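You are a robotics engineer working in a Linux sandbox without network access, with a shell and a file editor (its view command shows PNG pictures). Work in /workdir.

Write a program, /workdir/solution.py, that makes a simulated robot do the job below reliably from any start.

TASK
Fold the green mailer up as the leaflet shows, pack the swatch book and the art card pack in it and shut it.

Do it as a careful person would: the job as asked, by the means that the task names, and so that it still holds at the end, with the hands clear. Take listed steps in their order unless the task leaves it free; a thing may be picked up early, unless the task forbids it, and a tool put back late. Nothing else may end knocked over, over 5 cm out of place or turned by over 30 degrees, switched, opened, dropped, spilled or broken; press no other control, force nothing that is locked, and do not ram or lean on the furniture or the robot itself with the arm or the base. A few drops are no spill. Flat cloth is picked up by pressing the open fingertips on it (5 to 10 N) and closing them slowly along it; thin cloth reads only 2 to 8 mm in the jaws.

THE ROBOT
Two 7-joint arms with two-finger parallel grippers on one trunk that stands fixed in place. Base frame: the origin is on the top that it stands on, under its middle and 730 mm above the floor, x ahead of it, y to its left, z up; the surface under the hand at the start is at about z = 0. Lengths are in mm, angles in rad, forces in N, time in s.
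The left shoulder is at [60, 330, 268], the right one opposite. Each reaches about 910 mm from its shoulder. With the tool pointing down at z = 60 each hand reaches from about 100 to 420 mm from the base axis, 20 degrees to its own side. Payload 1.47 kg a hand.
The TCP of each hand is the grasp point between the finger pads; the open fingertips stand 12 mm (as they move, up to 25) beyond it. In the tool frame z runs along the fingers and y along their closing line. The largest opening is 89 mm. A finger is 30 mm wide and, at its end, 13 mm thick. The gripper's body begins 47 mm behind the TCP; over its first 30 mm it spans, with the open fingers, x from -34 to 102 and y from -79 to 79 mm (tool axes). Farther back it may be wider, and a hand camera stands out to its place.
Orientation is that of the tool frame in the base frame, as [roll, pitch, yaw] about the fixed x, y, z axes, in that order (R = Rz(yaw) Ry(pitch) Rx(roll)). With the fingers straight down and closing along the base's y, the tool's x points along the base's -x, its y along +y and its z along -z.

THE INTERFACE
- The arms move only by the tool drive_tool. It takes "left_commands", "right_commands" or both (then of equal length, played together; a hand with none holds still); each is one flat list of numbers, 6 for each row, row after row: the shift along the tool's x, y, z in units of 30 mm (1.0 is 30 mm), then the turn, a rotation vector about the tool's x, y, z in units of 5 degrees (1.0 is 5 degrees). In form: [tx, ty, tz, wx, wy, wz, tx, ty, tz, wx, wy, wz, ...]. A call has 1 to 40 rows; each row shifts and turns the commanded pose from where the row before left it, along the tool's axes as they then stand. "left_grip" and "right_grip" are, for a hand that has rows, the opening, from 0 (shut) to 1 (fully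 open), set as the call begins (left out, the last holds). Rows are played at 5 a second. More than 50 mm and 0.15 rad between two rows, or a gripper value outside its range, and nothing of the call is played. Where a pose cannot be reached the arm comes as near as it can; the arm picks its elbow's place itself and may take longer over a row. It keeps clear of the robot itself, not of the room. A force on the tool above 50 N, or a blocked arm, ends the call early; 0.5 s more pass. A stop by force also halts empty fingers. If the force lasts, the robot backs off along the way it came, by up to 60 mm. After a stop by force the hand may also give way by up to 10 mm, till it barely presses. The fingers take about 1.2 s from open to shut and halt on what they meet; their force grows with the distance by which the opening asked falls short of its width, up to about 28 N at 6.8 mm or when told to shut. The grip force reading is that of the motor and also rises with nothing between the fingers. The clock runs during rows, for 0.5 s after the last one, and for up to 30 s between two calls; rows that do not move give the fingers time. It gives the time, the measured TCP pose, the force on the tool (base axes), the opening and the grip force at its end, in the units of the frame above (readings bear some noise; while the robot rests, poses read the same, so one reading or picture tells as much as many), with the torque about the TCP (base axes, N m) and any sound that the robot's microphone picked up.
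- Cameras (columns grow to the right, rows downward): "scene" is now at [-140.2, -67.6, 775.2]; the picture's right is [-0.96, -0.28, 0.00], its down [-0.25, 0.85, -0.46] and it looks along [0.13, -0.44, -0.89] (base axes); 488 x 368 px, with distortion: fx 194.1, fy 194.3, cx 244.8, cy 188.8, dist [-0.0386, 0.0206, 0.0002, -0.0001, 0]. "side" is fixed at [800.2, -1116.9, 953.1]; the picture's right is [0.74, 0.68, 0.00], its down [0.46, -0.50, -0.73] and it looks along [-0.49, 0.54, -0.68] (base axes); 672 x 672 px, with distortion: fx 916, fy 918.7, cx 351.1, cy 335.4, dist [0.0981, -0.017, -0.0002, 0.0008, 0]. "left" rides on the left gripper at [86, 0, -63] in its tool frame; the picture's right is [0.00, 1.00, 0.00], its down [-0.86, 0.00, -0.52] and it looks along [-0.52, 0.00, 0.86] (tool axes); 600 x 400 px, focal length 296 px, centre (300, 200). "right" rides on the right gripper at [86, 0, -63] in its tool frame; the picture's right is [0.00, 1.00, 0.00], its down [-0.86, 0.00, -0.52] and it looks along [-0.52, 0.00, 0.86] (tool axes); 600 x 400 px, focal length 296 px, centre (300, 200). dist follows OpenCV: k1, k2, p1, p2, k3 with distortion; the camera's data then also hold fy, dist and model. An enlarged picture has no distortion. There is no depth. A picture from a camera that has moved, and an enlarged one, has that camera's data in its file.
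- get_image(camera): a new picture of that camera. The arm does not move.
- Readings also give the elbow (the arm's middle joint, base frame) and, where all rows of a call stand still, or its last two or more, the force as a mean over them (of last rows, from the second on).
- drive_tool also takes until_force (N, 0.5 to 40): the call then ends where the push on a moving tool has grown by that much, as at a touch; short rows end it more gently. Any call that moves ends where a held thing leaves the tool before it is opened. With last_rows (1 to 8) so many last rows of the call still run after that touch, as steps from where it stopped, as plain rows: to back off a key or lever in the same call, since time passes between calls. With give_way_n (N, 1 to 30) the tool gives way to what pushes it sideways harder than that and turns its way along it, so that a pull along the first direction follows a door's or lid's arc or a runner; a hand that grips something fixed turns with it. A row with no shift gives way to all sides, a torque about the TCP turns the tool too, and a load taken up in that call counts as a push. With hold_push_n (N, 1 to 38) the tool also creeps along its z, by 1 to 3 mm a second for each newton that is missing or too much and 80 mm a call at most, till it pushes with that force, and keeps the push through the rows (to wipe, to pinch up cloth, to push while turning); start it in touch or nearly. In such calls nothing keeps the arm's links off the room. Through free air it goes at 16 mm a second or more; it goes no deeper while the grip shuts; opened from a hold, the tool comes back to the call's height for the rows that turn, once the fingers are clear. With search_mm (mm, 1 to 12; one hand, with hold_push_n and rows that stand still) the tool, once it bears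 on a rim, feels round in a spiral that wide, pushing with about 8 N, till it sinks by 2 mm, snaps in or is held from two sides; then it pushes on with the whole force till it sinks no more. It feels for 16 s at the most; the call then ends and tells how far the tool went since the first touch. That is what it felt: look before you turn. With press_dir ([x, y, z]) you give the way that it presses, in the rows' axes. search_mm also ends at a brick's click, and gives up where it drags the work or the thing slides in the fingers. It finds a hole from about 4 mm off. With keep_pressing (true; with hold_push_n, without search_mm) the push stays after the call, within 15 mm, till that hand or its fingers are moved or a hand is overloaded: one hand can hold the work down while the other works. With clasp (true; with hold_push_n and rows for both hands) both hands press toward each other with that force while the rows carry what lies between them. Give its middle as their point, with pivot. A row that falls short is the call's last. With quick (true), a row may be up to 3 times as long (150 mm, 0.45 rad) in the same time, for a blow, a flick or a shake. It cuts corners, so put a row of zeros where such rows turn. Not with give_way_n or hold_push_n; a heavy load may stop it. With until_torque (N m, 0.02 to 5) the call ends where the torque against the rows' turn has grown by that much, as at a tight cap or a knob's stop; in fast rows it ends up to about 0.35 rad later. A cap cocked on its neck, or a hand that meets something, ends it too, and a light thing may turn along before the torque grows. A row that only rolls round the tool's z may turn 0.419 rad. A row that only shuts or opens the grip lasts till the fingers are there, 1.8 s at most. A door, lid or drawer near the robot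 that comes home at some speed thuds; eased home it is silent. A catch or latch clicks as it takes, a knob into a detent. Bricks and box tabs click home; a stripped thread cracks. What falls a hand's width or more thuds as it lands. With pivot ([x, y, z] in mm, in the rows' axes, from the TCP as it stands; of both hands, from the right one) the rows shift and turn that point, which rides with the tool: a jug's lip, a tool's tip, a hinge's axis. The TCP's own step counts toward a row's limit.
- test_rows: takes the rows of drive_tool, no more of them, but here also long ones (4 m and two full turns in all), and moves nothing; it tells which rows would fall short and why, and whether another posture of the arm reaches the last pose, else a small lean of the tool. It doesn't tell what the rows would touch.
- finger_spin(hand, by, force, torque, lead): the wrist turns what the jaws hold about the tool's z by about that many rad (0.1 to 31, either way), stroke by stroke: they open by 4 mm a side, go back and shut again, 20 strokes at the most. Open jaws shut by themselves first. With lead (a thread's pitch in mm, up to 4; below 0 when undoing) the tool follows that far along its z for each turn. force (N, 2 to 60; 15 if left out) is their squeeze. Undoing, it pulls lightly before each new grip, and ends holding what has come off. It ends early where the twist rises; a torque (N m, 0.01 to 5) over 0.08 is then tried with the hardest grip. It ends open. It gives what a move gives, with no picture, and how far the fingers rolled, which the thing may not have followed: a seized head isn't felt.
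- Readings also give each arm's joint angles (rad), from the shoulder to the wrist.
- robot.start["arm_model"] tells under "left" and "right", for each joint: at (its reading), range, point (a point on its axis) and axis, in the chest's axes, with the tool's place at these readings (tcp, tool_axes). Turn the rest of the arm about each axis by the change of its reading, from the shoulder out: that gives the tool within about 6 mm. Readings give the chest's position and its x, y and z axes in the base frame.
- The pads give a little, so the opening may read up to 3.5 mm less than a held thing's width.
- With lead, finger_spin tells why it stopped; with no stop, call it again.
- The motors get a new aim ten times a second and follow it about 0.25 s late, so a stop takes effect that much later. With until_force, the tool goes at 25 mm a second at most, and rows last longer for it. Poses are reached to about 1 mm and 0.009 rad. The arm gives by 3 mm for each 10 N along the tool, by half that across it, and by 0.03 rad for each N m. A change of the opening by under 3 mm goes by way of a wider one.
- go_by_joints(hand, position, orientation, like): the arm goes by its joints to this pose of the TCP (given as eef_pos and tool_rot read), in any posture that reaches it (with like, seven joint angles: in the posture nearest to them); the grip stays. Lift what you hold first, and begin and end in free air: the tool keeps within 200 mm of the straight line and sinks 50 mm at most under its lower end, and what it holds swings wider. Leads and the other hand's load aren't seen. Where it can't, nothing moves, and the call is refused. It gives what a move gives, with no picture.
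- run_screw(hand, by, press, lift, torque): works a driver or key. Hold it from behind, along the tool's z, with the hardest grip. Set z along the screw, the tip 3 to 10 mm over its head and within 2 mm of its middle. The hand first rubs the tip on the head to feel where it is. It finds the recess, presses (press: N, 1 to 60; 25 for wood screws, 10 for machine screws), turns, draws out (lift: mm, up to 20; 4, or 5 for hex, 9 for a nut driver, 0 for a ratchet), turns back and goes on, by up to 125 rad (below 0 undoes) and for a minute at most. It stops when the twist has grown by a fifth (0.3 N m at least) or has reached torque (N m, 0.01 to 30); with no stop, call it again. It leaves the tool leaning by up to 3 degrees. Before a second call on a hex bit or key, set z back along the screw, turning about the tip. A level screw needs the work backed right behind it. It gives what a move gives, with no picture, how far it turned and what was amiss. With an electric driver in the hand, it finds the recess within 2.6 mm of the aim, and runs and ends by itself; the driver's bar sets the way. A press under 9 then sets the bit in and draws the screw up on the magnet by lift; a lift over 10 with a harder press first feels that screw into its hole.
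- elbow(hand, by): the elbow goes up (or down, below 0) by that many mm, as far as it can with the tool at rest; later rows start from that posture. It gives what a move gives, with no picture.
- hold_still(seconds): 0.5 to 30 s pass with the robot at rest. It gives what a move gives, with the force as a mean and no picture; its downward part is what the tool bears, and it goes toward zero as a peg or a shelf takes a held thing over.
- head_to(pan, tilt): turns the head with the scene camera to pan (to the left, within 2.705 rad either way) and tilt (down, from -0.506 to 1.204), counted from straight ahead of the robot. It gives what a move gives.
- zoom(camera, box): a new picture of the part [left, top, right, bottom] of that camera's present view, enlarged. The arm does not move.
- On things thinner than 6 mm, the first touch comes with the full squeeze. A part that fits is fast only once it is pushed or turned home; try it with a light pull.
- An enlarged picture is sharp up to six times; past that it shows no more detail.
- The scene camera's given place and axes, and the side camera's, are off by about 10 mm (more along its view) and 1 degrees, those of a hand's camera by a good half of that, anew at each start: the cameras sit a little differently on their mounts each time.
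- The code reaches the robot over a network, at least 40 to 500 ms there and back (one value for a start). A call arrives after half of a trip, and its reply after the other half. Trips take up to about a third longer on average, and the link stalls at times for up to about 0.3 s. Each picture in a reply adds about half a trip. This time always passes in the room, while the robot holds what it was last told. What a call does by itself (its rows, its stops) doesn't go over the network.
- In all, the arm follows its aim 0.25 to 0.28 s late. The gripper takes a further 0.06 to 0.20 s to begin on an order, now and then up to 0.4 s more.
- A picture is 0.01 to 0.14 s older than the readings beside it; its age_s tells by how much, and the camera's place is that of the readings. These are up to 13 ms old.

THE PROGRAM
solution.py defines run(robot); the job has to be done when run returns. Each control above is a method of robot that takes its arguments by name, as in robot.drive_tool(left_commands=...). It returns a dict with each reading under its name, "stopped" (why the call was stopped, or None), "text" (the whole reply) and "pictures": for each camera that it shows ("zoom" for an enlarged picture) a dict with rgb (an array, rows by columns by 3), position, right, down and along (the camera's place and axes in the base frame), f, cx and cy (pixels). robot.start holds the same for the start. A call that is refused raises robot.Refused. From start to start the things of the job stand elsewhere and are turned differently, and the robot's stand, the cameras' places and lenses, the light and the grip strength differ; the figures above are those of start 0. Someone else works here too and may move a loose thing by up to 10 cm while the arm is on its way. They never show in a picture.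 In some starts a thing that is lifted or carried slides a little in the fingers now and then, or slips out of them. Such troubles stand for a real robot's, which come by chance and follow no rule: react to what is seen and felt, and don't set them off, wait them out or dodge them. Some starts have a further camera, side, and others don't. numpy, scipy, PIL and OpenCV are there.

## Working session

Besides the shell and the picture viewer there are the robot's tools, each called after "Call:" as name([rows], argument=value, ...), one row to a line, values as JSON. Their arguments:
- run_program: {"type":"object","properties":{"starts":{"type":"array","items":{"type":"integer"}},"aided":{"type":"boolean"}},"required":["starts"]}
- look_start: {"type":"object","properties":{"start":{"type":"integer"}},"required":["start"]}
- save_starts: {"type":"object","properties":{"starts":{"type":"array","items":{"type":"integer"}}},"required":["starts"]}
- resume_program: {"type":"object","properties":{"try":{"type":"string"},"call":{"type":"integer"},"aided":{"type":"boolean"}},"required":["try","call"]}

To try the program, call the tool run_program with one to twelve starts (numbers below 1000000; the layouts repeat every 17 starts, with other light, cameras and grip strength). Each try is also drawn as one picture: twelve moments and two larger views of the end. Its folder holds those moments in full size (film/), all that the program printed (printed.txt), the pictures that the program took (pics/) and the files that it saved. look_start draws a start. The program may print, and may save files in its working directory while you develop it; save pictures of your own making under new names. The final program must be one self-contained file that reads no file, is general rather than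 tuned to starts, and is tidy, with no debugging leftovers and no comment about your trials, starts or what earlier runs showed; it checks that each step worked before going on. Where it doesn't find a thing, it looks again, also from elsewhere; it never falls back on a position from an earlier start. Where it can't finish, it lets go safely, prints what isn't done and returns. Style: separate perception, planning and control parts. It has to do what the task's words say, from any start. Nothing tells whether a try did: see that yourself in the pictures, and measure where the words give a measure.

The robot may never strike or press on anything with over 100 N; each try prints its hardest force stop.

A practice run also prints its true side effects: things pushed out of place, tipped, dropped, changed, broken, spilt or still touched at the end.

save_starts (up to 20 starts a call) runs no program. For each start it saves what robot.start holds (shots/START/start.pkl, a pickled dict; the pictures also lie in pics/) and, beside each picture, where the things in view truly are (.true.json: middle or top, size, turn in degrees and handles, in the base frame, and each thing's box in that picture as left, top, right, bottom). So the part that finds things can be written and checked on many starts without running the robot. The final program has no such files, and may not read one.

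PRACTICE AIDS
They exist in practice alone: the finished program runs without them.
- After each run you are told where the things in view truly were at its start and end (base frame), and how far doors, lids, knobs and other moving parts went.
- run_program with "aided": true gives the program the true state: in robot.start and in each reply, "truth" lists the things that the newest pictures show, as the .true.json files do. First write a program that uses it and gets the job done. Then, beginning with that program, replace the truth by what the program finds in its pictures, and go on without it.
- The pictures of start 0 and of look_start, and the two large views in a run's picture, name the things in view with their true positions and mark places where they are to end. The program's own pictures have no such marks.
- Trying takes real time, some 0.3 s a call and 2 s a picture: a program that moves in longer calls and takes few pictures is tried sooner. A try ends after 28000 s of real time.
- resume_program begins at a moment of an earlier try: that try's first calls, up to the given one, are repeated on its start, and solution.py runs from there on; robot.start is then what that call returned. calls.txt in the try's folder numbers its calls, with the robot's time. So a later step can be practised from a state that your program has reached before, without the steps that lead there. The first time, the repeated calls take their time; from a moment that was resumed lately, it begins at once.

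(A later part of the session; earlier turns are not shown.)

```bash
cd /workdir; cat src/50_steps.py; cat src/60_job.py
```

```text
# ======================================================================================
# Control: the steps of the job
# ======================================================================================

class Packer:
    """Each step starts from what is seen, ends with the free hands on their perches, and looks at its result."""

    def __init__(self, robot):
        self.body = Body(robot)
        self.sight = Sight(self.body)
        self.hands = Hands(self.body, self.sight)
        self.side, self.spoilt, self.packings, self.clicks_before = 1, [], 0, {}

    @property
    def mailer(self):
        return self.sight.mailer

    def lay(self, strokes, side):
        return laid_out(strokes, self.mailer.frame, side)

    def at(self, tool, side):
        return self.mailer.frame @ mirrored(tool, side)

    def perch_hands(self):
        for arm in sorted(ARM_NAME, key=lambda arm: arm * self.body.tool(arm)[1, 3]):
            if arm != self.hands.holder:
                self.hands.perch(arm)

    def review(self, folds=None, frame=None, drift=6):
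        """Perches the free hands and looks, with these folds and this place expected."""
        self.sight.expect(folds or {}, frame)
        self.perch_hands()
        self.sight.observe(drift)
        if self.hands.holder:
            self.hands.learn_hold(self.mailer.frame)

    def let_go(self):
        """Sets down what is carried, and takes both hands away from the work."""
        body, hands = self.body, self.hands
        for arm in sorted(ARM_NAME, key=lambda arm: arm == hands.holder):
            if ITEM_SIZE[1] - 6 < body.opening(arm) < ITEM_SIZE[1] + 4 and body.read(arm, "finger_force") > 5:
                with suppress(Trouble):
                    body.touch(arm, (20 - body.tool(arm)[2, 3]) * Z, 4)
            if body.tool(arm)[2, 3] < 260:
                hands.withdraw(arm)
        self.perch_hands()

    def recover(self, folds):
        """After trouble: frees both hands and looks at how things stand."""
        self.let_go()
        if self.mailer:
            self.review({fold: self.mailer.folds[fold] for fold in folds}, drift=40)
            self.search()

    def demand(self, fold, low, high=180):
        if not low <= self.mailer.folds[fold] <= high:
            raise Trouble(f"the {fold} panel stands at {self.mailer.folds[fold]:.0f} degrees")

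    # ---- making room -----------------------------------------------------------------

    def views_from(self, arm, tool, places=()):
        """Enlarged pictures of some places and a whole one, taken with the hand at a pose."""
        self.hands.enter(arm, [tool])
        whole = self.body.look(ARM_NAME[arm])
        views = [self.body.zoom(ARM_NAME[arm], np.array(place, float), 170) for place in places] + [whole]
        self.hands.perch(arm)
        return views

    def search(self):
        """Looks for what is missing: from the head and the perches first, then from elsewhere."""
        sight = self.sight
        if not sight.missing:
            return
        self.perch_hands()
        views = sight.table_views()
        sight.find_missing(views)
        first = 1 if self.mailer and self.mailer.centre[1] > 0 else -1
        for k, arm in product((0, 1), (first, -first)):
            if sight.missing:
                tool, place = lookouts(arm)[k]
                views = self.views_from(arm, tool, [place]) + (views if "mailer" in sight.missing else [])
                sight.find_missing(views)
        if sight.missing:
            raise Trouble(f"the {' and the '.join(sorted(sight.missing))} cannot be seen")

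    def make_room(self):
        self.side, moves = plan_parking(self.mailer, self.sight.items)
        for name, spot in moves:
            self.carry_item(name, [spot, spot @ flat_pose(0, 0, 180)], into_box=False)

    def centre_blank(self):
        for _ in range(25):
            if is_at_station(self.mailer):
                return
            arm, way, frame = self.hands.best_way(drag_options(self.mailer.frame, self.sight.item_points()))
            self.hands.approach(arm, way, 0)
            if self.hands.land(arm, way[1]):
                self.body.shift(arm, -2 * Z)
                self.body.shift(arm, (way[2] - way[1])[:3, 3], step=12)
            self.hands.lift_off(arm)
            self.review(frame=frame, drift=40)
        raise Trouble("the blank does not follow the fingers")

    def calibrate(self):
        views = self.sight.mailer_views() + [self.views_from(arm, crosswise_look(arm))[0] for arm in ARM_NAME]
        if not self.sight.calibrate(views, self.mailer):
            raise Trouble("the pictures of the blank do not agree")

    # ---- the long walls --------------------------------------------------------------

    def feel_front_edge(self, arm, level):
        """Slides a finger along the table to the flat front wall. Tells how far from where it was seen it is felt."""
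        inward = self.mailer.frame[:3, 1]
        for gap in (-3, -6, -9, -12):
            self.body.move(arm, moved(self.at(at_front_edge(gap), arm), level), 3)
            if -self.body.force(arm) @ inward > 4:
                return (self.body.tool(arm) - self.at(at_front_edge(0), arm))[:3, 3] @ inward * inward
        raise Trouble("the finger did not meet the edge of the front wall")

    def raise_front_wall(self):
        hands, body = self.hands, self.body
        self.centre_blank()
        side = arm = 1 if self.mailer.yaw > 90 else -1
        seat, spot = self.at(at_front_edge(7), side), self.at(BASE_PRESS, side)
        hands.enter(-arm, [moved(spot, 60 * Z), spot] + lifted_off(-arm, spot), 0)
        hands.approach(arm, [moved(seat, 70 * Z), seat] + whole_way(self.lay(front_lift(True), side)), 0)
        hands.land(arm, seat, 2, depth=2)
        level = (body.tool(arm)[2, 3] - seat[2, 3]) * Z
        hands.press(-arm, spot, 32)
        is_flat = self.mailer.folds["front"] < 10
        felt = self.feel_front_edge(arm, level) if is_flat else 0
        hands.play(arm, laid_out(front_lift(is_flat), moved(self.mailer.frame, level + felt), side))
        hands.lift_off(-arm)
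        self.review({"front": 76})
        self.demand("front", 62)

    def crease_back_wall(self):
        hands, side = self.hands, self.side
        if self.mailer.folds["back"] > 18:
            return
        if self.mailer.folds["front"] < 58:
            self.raise_front_wall()
        goal = station(*SWING_STATION, side)
        hands.take_wall(-side, self.mailer, SWING_GRIP, whole_way(laid_out(base_swing(SWING_GRIP), goal, side)))
        hands.carry(goal, 90)
        self.review({"front": 90}, goal)
        spot = self.at(BACK_PRESS, side)
        up, halfway, down = self.lay(base_swing(mirrored(hands.grip, side)), side)
        hands.enter(side, [moved(spot, 60 * Z), spot] + whole_way(self.lay(off_back_wall(), side)), 0)
        hands.press(side, spot, 20)
        hands.play(-side, [up, halfway])
        hands.play(side, self.lay(off_back_wall(), side))
        hands.play(-side, [down])
        hands.leave_wall()
        self.review({"front": 43, "back": 31}, hands.place @ flat_pose(0, 16, 0), drift=10)
        self.demand("back", 18)

    def stand_walls(self):
        hands, side = self.hands, self.side
        spot = self.at(FLAP_PRESS, side)
        hands.approach(-side, low_approach(-side, spot), 0)
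        self.body.move(-side, low_approach(-side, spot)[:3])
        hands.press(-side, spot, 28)
        if self.mailer.folds["back"] < 76:
            easy, hard, out = (self.lay(part, side) for part in back_push(self.mailer.folds))
            hands.enter(side, whole_way(easy + hard + out), 0)
            hands.play(side, easy)
            for tool in whole_way(hard):
                self.body.move(side, tool, 4)
                if self.body.force(side)[2] > 34:
                    break
            hands.play(side, out)
            self.sight.expect({"back": 85, "lid": 3, sided("back ear", side): 0, sided("back ear", -side): -18})
        strokes = self.lay(front_push(self.mailer.folds["front"]), side)
        hands.enter(side, whole_way(strokes), 0)
        hands.play(side, strokes)
        self.body.move(-side, low_approach(-side, spot)[2::-1])
        self.review({"front": 76}, drift=10)
        self.demand("back", 73)
        self.demand("front", 66)

    # ---- the sides -------------------------------------------------------------------

    def hold_at(self, place, side, wall=88):
        """Has the hand opposite to a side hold the mailer at a station."""
        hands, goal = self.hands, station(*place, side)
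        if hands.holder == side:
            self.put_down(MAIN_STATION, side)
        if hands.holder is None:
            rolling = station(*SIDE_STATION, side)
            ahead = [held(frame, angle, mirrored(HOLDING_GRIP, side)) for frame, angle in (
                (goal, wall), (goal, 80), (rolling, 88), (tipped(rolling, side, True), 88), (rolling, 88),
                (station(*MAIN_STATION, side), 88))]
            hands.take_wall(-side, self.mailer, HOLDING_GRIP, ahead)
        elif apart(hands.place, goal) < 6 and hands.wall == wall:
            return
        hands.carry(goal, wall)
        self.review({"front": wall}, goal)

    def put_down(self, place, side):
        goal = station(*place, side)
        self.hands.carry(goal, 87)
        self.hands.leave_wall()
        self.review({"front": 84}, goal)

    def is_locked(self, side):
        return self.mailer.folds[sided("outer", side)] > 75

    def fold_ears(self, side):
        hands, first = self.hands, not self.is_locked(-side)
        back_ear, front_ear = sided("back ear", side), sided("front ear", side)
        self.hold_at(EAR_STATION, side, 104 if first else 86)
        wall = 80 if first else 84
        back, front = self.lay(back_ear_push(23 if first else 0), side), self.lay(front_ear_push(wall), side)
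        hands.enter(side, whole_way(back + front), 0)
        hands.play(side, back)
        hands.carry(hands.place, wall)
        hands.play(side, front)
        hands.carry(hands.place, 88)
        self.review({"front": 88, back_ear: 89, front_ear: 89})
        self.demand(back_ear, 72)
        self.demand(front_ear, 72)

    def straighten_lid(self, side):
        if self.mailer.folds["lid"] > 3 and not self.is_locked(-side):
            self.hold_at(EAR_STATION, side)
            self.hands.work(side, self.lay(lid_straightening(self.mailer.folds), side))
            self.review({"back": 87, "lid": 0})

    def raise_flap(self, side):
        hands = self.hands
        self.straighten_lid(side)
        self.hold_at(SIDE_STATION, side)
        beside, under, lift = (self.lay(part, side) for part in flap_lift())
        place = hands.place
        hands.enter(side, whole_way(beside + under + lift), 0)
        hands.play(side, beside)
        hands.carry(tipped(place, side, not self.is_locked(-side)))
        hands.play(side, under)
        hands.carry(place)
        hands.play(side, lift)
        self.review({sided("outer", side): 40})
        self.demand(sided("outer", side), 22)

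    def roll_side(self, side):
        hands, clicks = self.hands, self.clicks_before.setdefault(side, self.body.clicks)
        self.straighten_lid(side)
        self.hold_at(SIDE_STATION, side)
        as_left = {sided(name, 1): self.mailer.folds[sided(name, side)] for name in SIDE_PANELS}
        strokes = self.lay(([] if self.is_locked(-side) else back_nudge()) + side_roll(as_left), side)
        rim = self.at(RIM_PRESS, side)
        hands.enter(side, whole_way(strokes) + [rim], strokes[0].opening)
        hands.play(side, strokes)
        hands.land(side, rim)
        hands.bear_down(side, 28, 5)
        self.body.move(side, moved(rim, 60 * Z))
        locked = self.body.clicks >= clicks + 2
        self.review({sided(name, side): a for name, a in zip(SIDE_PANELS, (90, 88, 92) if locked else (48, 33, 68))})
        self.demand(sided("outer", side), 78)
        if not locked:
            raise Trouble("the tabs did not click into their slots")
        self.sight.settle({sided(name, side): 90 for name in EARS + SIDE_PANELS})

    # ---- the things ------------------------------------------------------------------

    def pick_up(self, name, grasp, later):
        """Looks at the thing again on the way down, and closes the fingers on it."""
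        body, sight, arm = self.body, self.sight, grasp.arm
        self.spoilt.append(grasp)
        self.hands.enter(arm, low_approach(arm, grasp.pick(sight.items[name])) + later, grasp.opening)
        sight.look_at_item(name, arm)
        body.move(arm, low_approach(arm, grasp.pick(sight.items[name]))[1:3], opening=grasp.opening)
        sight.look_at_item(name, arm)
        if body.move(arm, low_approach(arm, grasp.pick(sight.items[name]))[2:], 5, until_force=8):
            raise Trouble(f"a finger met something beside the {name}")
        body.grip(arm, 0)
        if abs(body.opening(arm) - ITEM_SIZE[1]) > 6:
            raise Trouble(f"the fingers did not close on the {name}")

    def set_down(self, name, grasp, goal):
        """Lowers the held thing till it stands at its goal; if it meets something before, lifts it and looks again."""
        body, arm = self.body, grasp.arm
        height = body.aim[arm][2, 3]
        for _ in range(3):
            put = goal @ self.sight.look_at_held(name, arm, grasp.holding())
            body.move(arm, raised(put, height), 12, loaded=True)
            body.move(arm, moved(put, -4 * Z), 4, loaded=True, until_force=4)
            if body.tool(arm)[2, 3] < put[2, 3] + 9:
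                return put
            body.move(arm, raised(put, height), 12, loaded=True)
        raise Trouble(f"the {name} does not go down to its place")

    def carry_item(self, name, goals, into_box):
        body, sight = self.body, self.sight
        grasp, goal = plan_carrying(sight.items[name], goals, into_box, sight.obstacles(name),
                                    self.hands.quality, self.spoilt)
        arm, put = grasp.arm, goal @ grasp.holding()
        self.pick_up(name, grasp, carrying_way(grasp.pick(sight.items[name]), put, into_box)
                     + [put] + way_off(arm, put, into_box))
        self.spoilt.clear()
        if into_box:
            sight.confirm()
        sight.missing.add(name)
        body.move(arm, carrying_way(body.aim[arm], put, into_box), 20, loaded=True)
        put = self.set_down(name, grasp, goal)
        body.grip(arm, ITEM_SIZE[1] + (5 if into_box else 14))
        sight.items[name] = goal
        sight.missing.remove(name)
        body.move(arm, way_off(arm, put, into_box))
        if not into_box:
            sight.look_at_item(name, arm)
        self.hands.perch(arm)

    def pack(self, name):
        """Puts a thing in the box. If it comes to lie badly it is set anew, but only twice for that reason."""
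        sight = self.sight

        def will_do(frame):
            return lies_well(frame, not sight.packed) or self.packings > 2 and is_in_box(frame)

        if self.hands.holder:
            self.put_down(MAIN_STATION, self.side)
        if not will_do(inv(self.mailer.frame) @ sight.items[name]):
            self.packings += 1
            self.carry_item(name, [self.mailer.frame @ place_in_box(sight.packed)], into_box=True)
            self.review()
        in_box = sight.look_in_box(name)
        if not will_do(in_box):
            raise Trouble(f"the {name} lies badly in the box")
        sight.packed[name], self.packings = in_box, 0
        del sight.items[name]

    # ---- the lid ---------------------------------------------------------------------

    def fold_tuck(self, side):
        self.hold_at(LID_STATION, side, 87)
        self.hands.work(side, self.lay(tuck_roll(self.mailer.folds), side))
        self.review({"tuck": 63})
        self.demand("tuck", 50)

    def fold_wing(self, side):
        self.hold_at(LID_STATION, side, 87)
        self.hands.work(side, self.lay(wing_fold(self.mailer.folds), side))
        self.review({sided("wing", side): 91})
        self.demand(sided("wing", side), 84)

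    def is_tucked_in(self):
        folds = self.mailer.folds
        return folds["lid"] > 58 and folds["lid"] + folds["tuck"] > 152

    def shut_lid(self, side):
        if self.is_tucked_in():
            return
        if self.hands.holder:
            self.put_down(SHUT_STATION, side)
        swing = self.lay(lid_swing(self.mailer.folds), side)
        self.hands.approach(side, whole_way(swing + self.lay(lid_home(), side)), swing[0].opening)
        self.hands.play(side, swing)
        self.sight.follow({"back": 90, "lid": 61, "tuck": 135}, 20)
        self.hands.play(side, self.lay(lid_home(), side))
        self.review({"back": 90, "lid": 82, "tuck": 90}, drift=15)
        if not self.is_tucked_in():
            raise Trouble("the tuck flap has not gone in behind the front wall")

    def press_lid(self, side):
        spot = self.at(LID_PRESS, side)
        self.hands.approach(side, [moved(spot, 60 * Z), spot] + lifted_off(side, spot), 0)
        self.body.move(side, moved(spot, 30 * Z))
        self.body.touch(side, -40 * Z, 5)
        self.hands.bear_down(side, 25, 10)
        self.body.call("hold_still", seconds=5)
        self.body.shift(side, 14 * Z, step=0.7)
        self.hands.lift_off(side, 60)
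        self.review({"lid": 88})
        self.demand("lid", 83)

    def steps(self):
        """What each step is for, how it is done, and which folds it may change."""
        yield "find the mailer and the things", self.search, []
        yield "put the things aside", self.make_room, []
        yield "bring the blank before the robot", self.centre_blank, []
        yield "check the cameras on the blank", self.calibrate, []
        yield "raise the front wall", self.raise_front_wall, ["front"]
        yield "crease the back wall", self.crease_back_wall, ["front", "back"]
        yield "stand the long walls up", self.stand_walls, ["front", "back"]
        side = self.side
        for each in (side, -side):
            ears, flap = ([sided(name, each) for name in names] for names in (EARS, SIDE_PANELS))
            yield f"fold the {ARM_NAME[each]} ears in", partial(self.fold_ears, each), ["front", "back", *ears]
            yield f"raise the {ARM_NAME[each]} side flap", partial(self.raise_flap, each), ["front", *flap]
            yield f"roll the {ARM_NAME[each]} side in", partial(self.roll_side, each), ["front", "back", *flap]
        for name in ITEMS:
            yield f"pack the {name}", partial(self.pack, name), []
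        yield "fold the tuck flap", partial(self.fold_tuck, side), ["lid", "tuck"]
        for each in (side, -side):
            yield f"fold the {ARM_NAME[each]} wing", partial(self.fold_wing, each), [sided("wing", each)]
        yield "shut the lid", partial(self.shut_lid, side), ["lid", "tuck"]
        yield "press the lid home", partial(self.press_lid, side), ["lid"]


# ======================================================================================
# The job
# ======================================================================================

TRIES = 6


def attempt(packer, name, action, folds):
    """Tries a step, and again after a fresh look at the folds that it may have changed. Tells whether it worked."""
    for tried in range(TRIES):
        try:
            if tried:
                packer.recover(folds)
            action()
            return True
        except Trouble as trouble:
            print(f"Trying to {name}: {trouble}.")
    return False


def do_job(packer):
    steps = packer.steps()
    for name, action, folds in steps:
        if not attempt(packer, name, action, folds):
            print("Not done:", "; ".join([name] + [step[0] for step in steps]) + ".")
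            return
    print("The mailer is folded, packed and shut.")


def run(robot):
    packer = Packer(robot)
    try:
        do_job(packer)
    finally:
        with suppress(Trouble):
            packer.let_go()
```

```bash
cd /workdir; export OMP_NUM_THREADS=1 OPENBLAS_NUM_THREADS=1; cat lg; tail -70 runs/087_start6/log.txt | cut -c1-200; cat dv/aided.py
```

```text
for d in $(ls -d runs/$1*); do echo $d; grep "^==" $d/log.txt | cut -c4-${2:-200}; done
235  roll the right drive r p[240, -53, 100] w0 F[0, 0, 0][0, -1, 0]   | ba81 ir73 or39 tr42 li5
237  roll the right drive r p[240, -52, 93] w0 F[1, 0, -1][0, 1, 2] stopped in row 6 (right hand): the force on the tool changed  | ba81 ir80 or37 tr43 li5
239  roll the right drive r p[241, -51, 92] w0 F[1, 1, 0][-5, -1, 10]   | ba81 ir80 or38 tr43 li5
241  roll the right drive r p[241, -50, 92] w0 F[1, 1, -1][-7, -2, 18]   | ba81 ir80 or39 tr43 li5
243  roll the right drive r p[241, -49, 91] w0 F[1, 1, 0][-8, -1, 22]   | ba81 ir80 or39 tr43 li5
245  roll the right drive r p[241, -48, 91] w0 F[2, 0, -1][-12, -2, 28]   | ba82 ir80 or40 tr43 li5
247  roll the right drive r p[243, -50, 114] w0 F[1, 0, 0][0, 0, 0] stopped in row 3 (right hand): the held thing left the tool; 
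248  roll the right drive r p[240, -52, 147] w0 F[1, 2, 1][-1, 0, 0]   | ba82 ir68 tr40 li5
250  roll the right go_by r p[359, -187, 380] w0 F[0, 0, 0][-1, -1, 1]  
-- e0 observe  s0.98 -1.5,0.3,-0.4 ir68+6  11s
== s0 @199 roll the right side in F30 (215,28,105) fr88 ba82 bel-21 fer88 li5 ber91 ir68 TROUBLE the outer right panel stands at 42 degrees v4
259  roll the right drive l p[256, 93, 49] w44 F[0, 0, 0][-1, 0, 0]   | ba82 ir68 li5
261  roll the right drive l p[256, 102, 123] w44 F[0, 1, -1][0, 0, 0]   | ba82 ir68 li5
263  roll the right go_by l p[359, 188, 381] w44 F[0, -1, 0][0, -1, 0]  
-- e1 observe  s0.95 0.7,0.3,-0.4   13s
267  roll the right go_by l p[295, 113, 147] w44 F[0, 1, 0][-1, 0, 0]  
268  roll the right drive l p[296, 115, 132] w50 F[0, 0, 0][0, -1, 0]   | ba82 ir68 li5
-- e2 confirm  0.4,0.3,-0.1   4s
272  roll the right drive l p[257, 93, 48] w50 F[-1, 0, 0][0, 0, -1]   | ba82 ir68 li5
274  roll the right drive l p[258, 93, 49] w2 F[-1, 2, 8][0, -1, 0]   | ba81 ir68 li5
276  roll the right drive l p[224, 49, 50] w2 F[-1, 0, 0][1, 0, 1]   | ba78 ir68 li5
-- e3 observe  s0.95 0.0,0.7,-0.3   5s
280  roll the right go_by r p[248, -203, 186] w0 F[0, 0, 0][0, -1, 0]  
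281  roll the right drive r p[247, -203, 172] w44 F[0, 1, 1][1, 0, 0]   | ba78 ir68 tr40 li5
283  roll the right drive r p[247, -203, 172] w44 F[0, 0, 0][0, 0, 0]   | ba78 ir68 tr40 li5
285  roll the right drive r p[225, -168, 133] w44 F[0, -1, 0][0, 0, 0]   | ba78 ir68 or42 tr40 li5
287  roll the right drive r p[225, -167, 133] w3 F[0, -1, 0][0, 1, -1]   | ba77 ir68 or42 tr40 li7
289  roll the right drive r p[240, -157, 136] w3 F[1, -2, 0][-1, 1, -2]   | ba87 ir68 or42 tr40
291  roll the right drive r p[240, -157, 137] w30 F[-1, 1, 0][0, 0, -1]   | ba87 ir68 or42 tr40
293  roll the right drive r p[262, -192, 176] w30 F[1, 0, 0][0, 0, 0]   | ba87 ir68 tr40
295  roll the right go_by r p[359, -188, 381] w30 F[0, 0, 0][0, 0, -1]  
-- e4 observe  s0.95 0.0,0.5,-0.4   5s
298  roll the right drive l p[256, 92, 50] w3 F[-1, 0, 2][0, 0, 1]   | ba86 ir68
-- e5 observe  s1.01 -0.6,0.2,-0.2 ir68+4  5s
302  roll the right go_by r p[260, -80, 191] w30 F[0, 0, 3][0, 0, 0]  
303  roll the right drive r p[207, -148, 176] w0 F[0, 0, 3][-1, 1, 1]   | ba86 ir68 tr40
305  roll the right drive r p[135, -119, 146] w0 F[0, -2, 3][0, 0, 0]   | ba86 ir68
307  roll the right drive r p[196, -103, 146] w0 F[0, -1, 4][-1, 1, 0]   | ba91 ir68 tr40 li6
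309  roll the right drive r p[168, -111, 145] w0 F[-1, -1, 4][0, 0, -1]   | ba89 ir68 tr40
311  roll the right drive r p[234, -165, 175] w0 F[-1, 0, 5][0, 0, 0]   | ba89 ir68 tr40
313  roll the right drive r p[256, -101, 80] w86 F[0, 0, 5][0, 0, -1]   | ba89 ir68 or42 tr40
315  roll the right drive r p[240, -32, 80] w86 F[0, 0, 4][0, -2, 0]   | ba89 ir68 or89 tr40
317  roll the right drive r p[245, -46, 84] w52 F[0, 1, 4][0, -1, 0]   | ba88 ir68 or88 tr40
319  roll the right drive r p[249, -56, 84] w38 F[0, 2, 4][0, -2, 0]   | ba88 ir68 or89 tr40
321  roll the right drive r p[251, -64, 85] w24 F[0, 1, 4][0, 0, 0]   | ba88 ir68 or90 tr40
323  roll the right drive r p[252, -70, 84] w9 F[-1, 2, 5][-1, -2, -1]   | ba88 ir68 or90 tr39
325  roll the right drive r p[253, -70, 78] w14 F[1, 2, 4][-5, -5, 27]   | ba88 ir68 or90 tr65
327  roll the right drive r p[252, -71, 82] w9 F[0, 2, 6][0, -6, 4]   | ba88 ir68 or90 tr42
329  roll the right drive r p[249, -59, 82] w22 F[-2, 2, 4][1, -2, 0]   | ba87 ir69 or90 tr41
331  roll the right drive r p[249, -56, 73] w23 F[0, 0, 3][0, -1, 2]   | ba87 ir86 or89 tr53
333  roll the right drive r p[246, -52, 63] w22 F[0, -1, 3][1, 2, 1]   | ba86 ir98 or88 tr56
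335  roll the right drive r p[244, -46, 42] w28 F[1, -1, 3][0, 1, 0]   | ba86 ir102 or89 tr59
337  roll the right drive r p[246, -48, 39] w18 F[0, -1, 2][0, 2, -1]   | ba86 ir110 or90 tr59
339  roll the right drive r p[246, -52, 44] w9 F[-1, 2, 6][1, -2, -4]   | ba86 ir118 or90 tr62
341  roll the right drive r p[247, -52, 42] w9 F[2, -1, 4][-1, 1, 0]   | ba86 ir117 or90 tr62
343  roll the right drive r p[246, -52, 41] w30 F[0, 0, 4][-1, 0, 0]   | ba86 ir107 or89 tr61
345  roll the right drive r p[261, -47, 115] w30 F[0, -1, 2][1, 0, 0]   | ba85 ir70 or52 tr40
347  roll the right drive r p[240, -51, 102] w0 F[-1, 0, 4][-1, 0, 1]   | ba85 ir72 or44 tr41
349  roll the right drive r p[241, -51, 92] w0 F[-1, 0, 1][0, 0, 1] stopped in row 5 (right hand): the force on the tool changed  | ba84 ir79 or41 tr43
351  roll the right drive r p[242, -51, 92] w0 F[0, 0, 0][-5, -1, 9]   | ba84 ir79 or41 tr43
353  roll the right drive r p[242, -49, 91] w0 F[1, 0, 0][-6, 0, 18]   | ba85 ir80 or42 tr43
355  roll the right drive r p[242, -49, 91] w0 F[1, 1, 0][-8, -4, 25]   | ba85 ir80 or42 tr43
357  roll the right drive r p[242, -49, 90] w0 F[0, 1, 1][-10, -5, 28]   | ba85 ir81 or43 tr42
359  roll the right drive r p[243, -55, 152] w0 F[0, 0, 0][0, 0, 0]   | ba85 ir69 tr40
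361  roll the right go_by r p[359, -188, 380] w0 F[0, 0, 0][0, -1, 0]  
-- e6 observe  s0.97 -0.6,0.2,-0.0 ir69+9  6s
== s1 @266 roll the right side in F30 (216,28,105) fr88 ba84 bel-22 fer89 ber89 ir69 TROUBLE the outer right panel stands at 42 degrees v21
367  roll the right drive l p[256, 92, 50] w44 F[-1, 0, 0][1, 1, 0]   | ba84 ir69
369  roll the right drive l p[256, 102, 123] w44 F[-1, 0, 0][0, 0, 0]   | ba84 ir69
371  roll the right go_by l p[359, 188, 381] w44 F[0, 0, 0][0, 0, 0]  
import pickle, time, base64
TN={'front wall':'front','back wall':'back','lid':'lid','tuck flap':'tuck'}
for _a,_n in(('right','left'),('left','right')):
    TN.update({_a+' front ear':'front ear '+_n,_a+' back ear':'back ear '+_n,_a+' lid wing':'wing '+_n,_a+' outer wall':'outer '+_n,_a+' wall top':'top '+_n,_a+' inner wall':'inner '+_n})
def true_frame(tr):
    m=tr['green mailer']; a0=np.radians(m['yaw']); A=[(0,0)];B=[m['centre'][:2]]
    for n,l in {'front wall':(0,-54),'back wall':(0,54),'left outer wall':(-88.3,0),'right outer wall':(88.3,0)}.items():
        if n in tr: A.append(l);B.append(tr[n]['pivot'][:2])
    for s,n in((-1,'left'),(1,'right')):
        if all(abs(tr.get(n+k,{'now':9})['now'])<3 for k in(' outer wall',' wall top',' inner wall')):
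            A+=[(s*186.05,0),(s*156.1,0),(s*149.3,0)];B+=[tr[n+' inner wall']['centre'][:2],tr[n+' inner wall']['pivot'][:2],tr[n+' wall top']['pivot'][:2]]
    A=np.array(A,float);B=np.array(B,float); a,bb=A-A.mean(0),B-B.mean(0); k=2500
    th=np.degrees(np.arctan2((a[:,0]*bb[:,1]-a[:,1]*bb[:,0]).sum()+k*np.sin(a0),(a*bb).sum()+k*np.cos(a0)))
    return flat_pose(*(B.mean(0)-turn(Z,th)[:2,:2]@A.mean(0)),th)
def short(n): return ''.join(w[0] for w in n.split()) if ' ' in n else n[:2]
def show(m): return f"({m.centre[0]:.0f},{m.centre[1]:.0f},{m.yaw:.0f}) "+' '.join(f"{short(n)}{a:.0f}" for n,a in m.folds.items() if abs(a)>2)
class Rec:
    """wraps the robot: counts calls, keeps truth and pictures"""
    def __init__(s,robot):
        s.r=robot; s.last=s.start=robot.start; s.Refused=robot.Refused; s.n=0; s.truth={}; s.fresh={}; s.V=[]; s.log=[]; s.hard=0; s.step=''; s.T={}
    def __getattr__(s,name):
        def f(**kw):
            s.n+=1; t0=time.time(); old=s.last; rep=getattr(s.r,name)(**kw); s.last=rep if 'left_eef_pos' in rep else old; s.T[name]=s.T.get(name,0)+time.time()-t0
            if rep.get('pictures') and 'truth' in rep:
                t=rep['truth']; t=t['things'] if isinstance(t,dict) else t
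                t={x['name'].replace('green mailer ',''):x for x in t}; s.truth.update(t); s.fresh.update(t)
            if name in('drive_tool','go_by_joints','elbow'):
                s.hard=max(s.hard,*(norm(rep[a+'_ft_force']) for a in('left','right')))
                a='left' if 'left_commands' in kw or kw.get('hand')=='left' else 'right'
                arm=1 if a=='left' else -1; q=np.array(rep[a+'_joint angles']); c,r=arm_balls(arm,q[None]); wide=(abs(c[0,:,1])+r).max(); note=f'WIDE{wide:.0f}' if wide>458 and abs(rep[a+'_eef_pos'][1])<370 else ''
                if name=='drive_tool' and not rep['stopped']:
                    q0=np.array(old[a+'_joint angles'])[None]; ax,tc=kinematics(arm,q0)[:2]; way=[pose(ax[0],tc[0])]
                    for row in np.reshape(kw[a+'_commands'],(-1,6)): way.append(way[-1]@small_motion(row*[30,30,30,5,5,5]))
                    dev=abs(track(arm,q0,way)[0][-1][0]-q).max()
                    if dev>.3: note+=f' DEV{dev:.1f}'
                if note: note+=str(q.round(1).tolist())
                s.log.append(f"{s.n} {note} {s.step[:14]} {name[:5]} {a[0]} p{np.round(rep[a+'_eef_pos']).astype(int).tolist()} w{rep[a+'_width']:.0f} F{np.round(rep['left_ft_force']).astype(int).tolist()}{np.round(rep['right_ft_force']).astype(int).tolist()} {(rep['stopped'] or '')[:60]} {' '.join(l for l in rep['text'].splitlines() if l.startswith('heard') or 'short' in l)[:150]}")
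            return rep
        return f
def true_item(t): return flat_pose(*t['centre'][:2],t['yaw'])
def true_mailer(tr): return Mailer(true_frame(tr),{TN[n]:t['now'] for n,t in tr.items() if n in TN})
def off(a,b): d=inv(a)@b; return f"{d[0,3]:.1f},{d[1,3]:.1f},{bearing(d[:3,0]):.1f}"
def recording(robot):
    R=Rec(robot); p=Packer(R); b=p.body; sg=p.sight; raw=b.view; R.events=[]; R.support=0
    def view(camera,picture):
        pic=dict(picture); pic['rgb']=cv2.imencode('.png',np.asarray(pic['rgb'],np.uint8))[1]
        R.V.append(dict(camera=camera,picture=pic,reading={k:v for k,v in b.reading.items() if k not in('pictures','text','truth')},call=R.n)); v=raw(camera,picture); v.index=len(R.V)-1; return v
    b.view=view
    fm=sg.fit_mailer
    def fit_mailer(v,d):
        f=fm(v,d); R.support=f"{R.support or ''} s{f.support:.2f}"; return f
    sg.fit_mailer=fit_mailer
    def wrapped(kind):
        f=getattr(sg,kind)
        def g(*a):
            k=len(R.V); given=a and isinstance(a[0],list); R.support=0; t0=time.time()
            if not given: R.fresh={}
            e=dict(kind=kind,step=R.step,holder=p.hands.holder,call=R.n,guess=sg.mailer and (sg.mailer.frame,dict(sg.mailer.folds)),changed=set(sg.changed),loose=set(sg.loose),items=dict(sg.items),packed=dict(sg.packed),seats=b.seats.values.copy(),args=() if given else a)
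            r=None; err=''
            try: r=f(*a); return r
            except Trouble as t: err='!!'; raise
            finally:
                e.update(views=[v.index for v in a[0]] if given else list(range(k,len(R.V))),truth=dict(R.truth),fresh=list(R.fresh),result=sg.mailer and (sg.mailer.frame,dict(sg.mailer.folds))); R.events.append(e)
                tr=R.truth if given else {n:R.truth[n] for n in R.fresh}; txt=''
                if kind in('observe','calibrate','confirm','follow') and sg.mailer:
                    txt=f"{R.support or ''} "
                    if 'green mailer' in tr:
                        tm=true_mailer(tr); R.true=tm
                        txt+=off(tm.frame,sg.mailer.frame)+' '+' '.join(f"{short(n)}{x:.0f}{sg.mailer.folds[n]-x:+.0f}" for n,x in tm.folds.items() if abs(sg.mailer.folds[n]-x)>4 and kind in('observe','follow'))
                    else: txt+=show(sg.mailer)
                for n in(ITEMS if kind=='find_missing' else a[:1] if kind.startswith('look') else()):
                    fr=b.tool(a[1])@inv(r) if kind=='look_at_held' and r is not None else sg.mailer.frame@sg.packed[n] if n in sg.packed else sg.items.get(n)
                    txt+=f" {n[:3]} "+('none' if fr is None or(n in sg.missing and kind!='look_at_held') else off(true_item(tr[n]),fr) if n in tr else str(fr[:3,3].round()))
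                R.log.append(f"-- e{len(R.events)-1} {kind} {txt} {err} {time.time()-t0:.0f}s")
        setattr(sg,kind,g)
    for kind in('follow','observe','calibrate','confirm','find_missing','look_at_item','look_at_held','look_in_box'): wrapped(kind)
    R.true=None
    return R,p
def get_state(p):
    sg,h,b=p.sight,p.hands,p.body
    return dict(m=sg.mailer and (sg.mailer.frame,sg.mailer.folds),p={k:v for k,v in vars(p).items() if k not in('body','sight','hands','spoilt') and not callable(v)},h=(h.holder,h.grip,h.place,h.wall),aim=b.aim,seats=vars(b.seats),pan=b.head_pan,
        extra={k:v for k,v in vars(sg).items() if k not in('body','mailer') and not callable(v)})
def set_state(p,s):
    sg,h,b=p.sight,p.hands,p.body
    sg.mailer=s['m'] and Mailer(*s['m']); vars(p).update(s['p']); h.holder,h.grip,h.place,h.wall=s['h']; vars(b.seats).update(s['seats']); b.head_pan=s['pan']; vars(sg).update(s['extra'])
    for a in(1,-1):
        if norm((b.aim[a]-s['aim'][a])[:3,3])<4: b.aim[a]=s['aim'][a]
CAMS=('scene',); WATCH=''
def trace(R,p):
    R.fresh={}
    for c in CAMS: R.get_image(camera=c)
    R.log[-1]+=' | '+' '.join(f"{short(TN[n])}{t['now']:.0f}" for n,t in sorted(R.fresh.items()) if n in TN and abs(t['now'])>2 and(not WATCH or short(TN[n]) in WATCH.split()))
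_print=print
def print(*a): _print(*[str(x)[:130] for x in a])
TRACE=(); RESUME=None; TRIES=3; STOP='zz'; RECOVER=False
def run(robot):
    R,p=recording(robot); t0=time.time(); states=[]; first=0
    move=p.body.move
    def traced(*a,**k):
        r=move(*a,**k)
        if any(t in R.step for t in TRACE): trace(R,p)
        return r
    p.body.move=traced
    if RESUME: first,R.n,st=pickle.loads(base64.b64decode(RESUME)); set_state(p,st)
    real=p.steps; recover=p.recover
    def recovering(folds):
        try: recover(folds)
        except Trouble as e: R.log.append('== recover TROUBLE '+str(e)[:90]); raise
    p.recover=recovering
    def steps():
        for k,(name,f,folds) in enumerate(real()):
            if k<first: continue
            def g(k=k,name=name,f=f):
                states.append(pickle.dumps((k,R.n,get_state(p)))); R.step=name; R.hard=0; n0=R.n; err=''; i=len(states)-1
                try: f()
                except Trouble as e:
                    err='TROUBLE '+str(e)[:90]; k0=len(R.V); R.fresh={}
                    if p.mailer:
                        for c in('scene','left','right'): p.body.zoom(c,p.mailer.centre+30*Z,220)
                    if 'green mailer' in R.fresh: R.true=true_mailer(R.fresh)
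                    err+=f' v{k0}'; raise
                finally: R.log.append(f"== s{i} @{n0} {name[:22]} F{R.hard:.0f} {show(R.true or p.mailer) if p.mailer else ''} {err}")
            yield name,g,folds
            if name.startswith(STOP): return
    p.steps=steps
    try: do_job(p); p.let_go()
    except Exception:
        import traceback; open('crash.txt','w').write(traceback.format_exc()); print('CRASH',traceback.format_exc().splitlines()[-1][:100])
    finally:
        open('log.txt','w').write('\n'.join(R.log)+'\n'); print(f'{time.time()-t0:.0f}s {R.n} calls cpu {time.process_time():.0f}')
        for i in range(0,len(R.V),60): pickle.dump(R.V[i:i+60],open(f'views{i//60:02}.pkl','wb'))
        pickle.dump(dict(events=R.events,states=states),open('rec.pkl','wb'))
```

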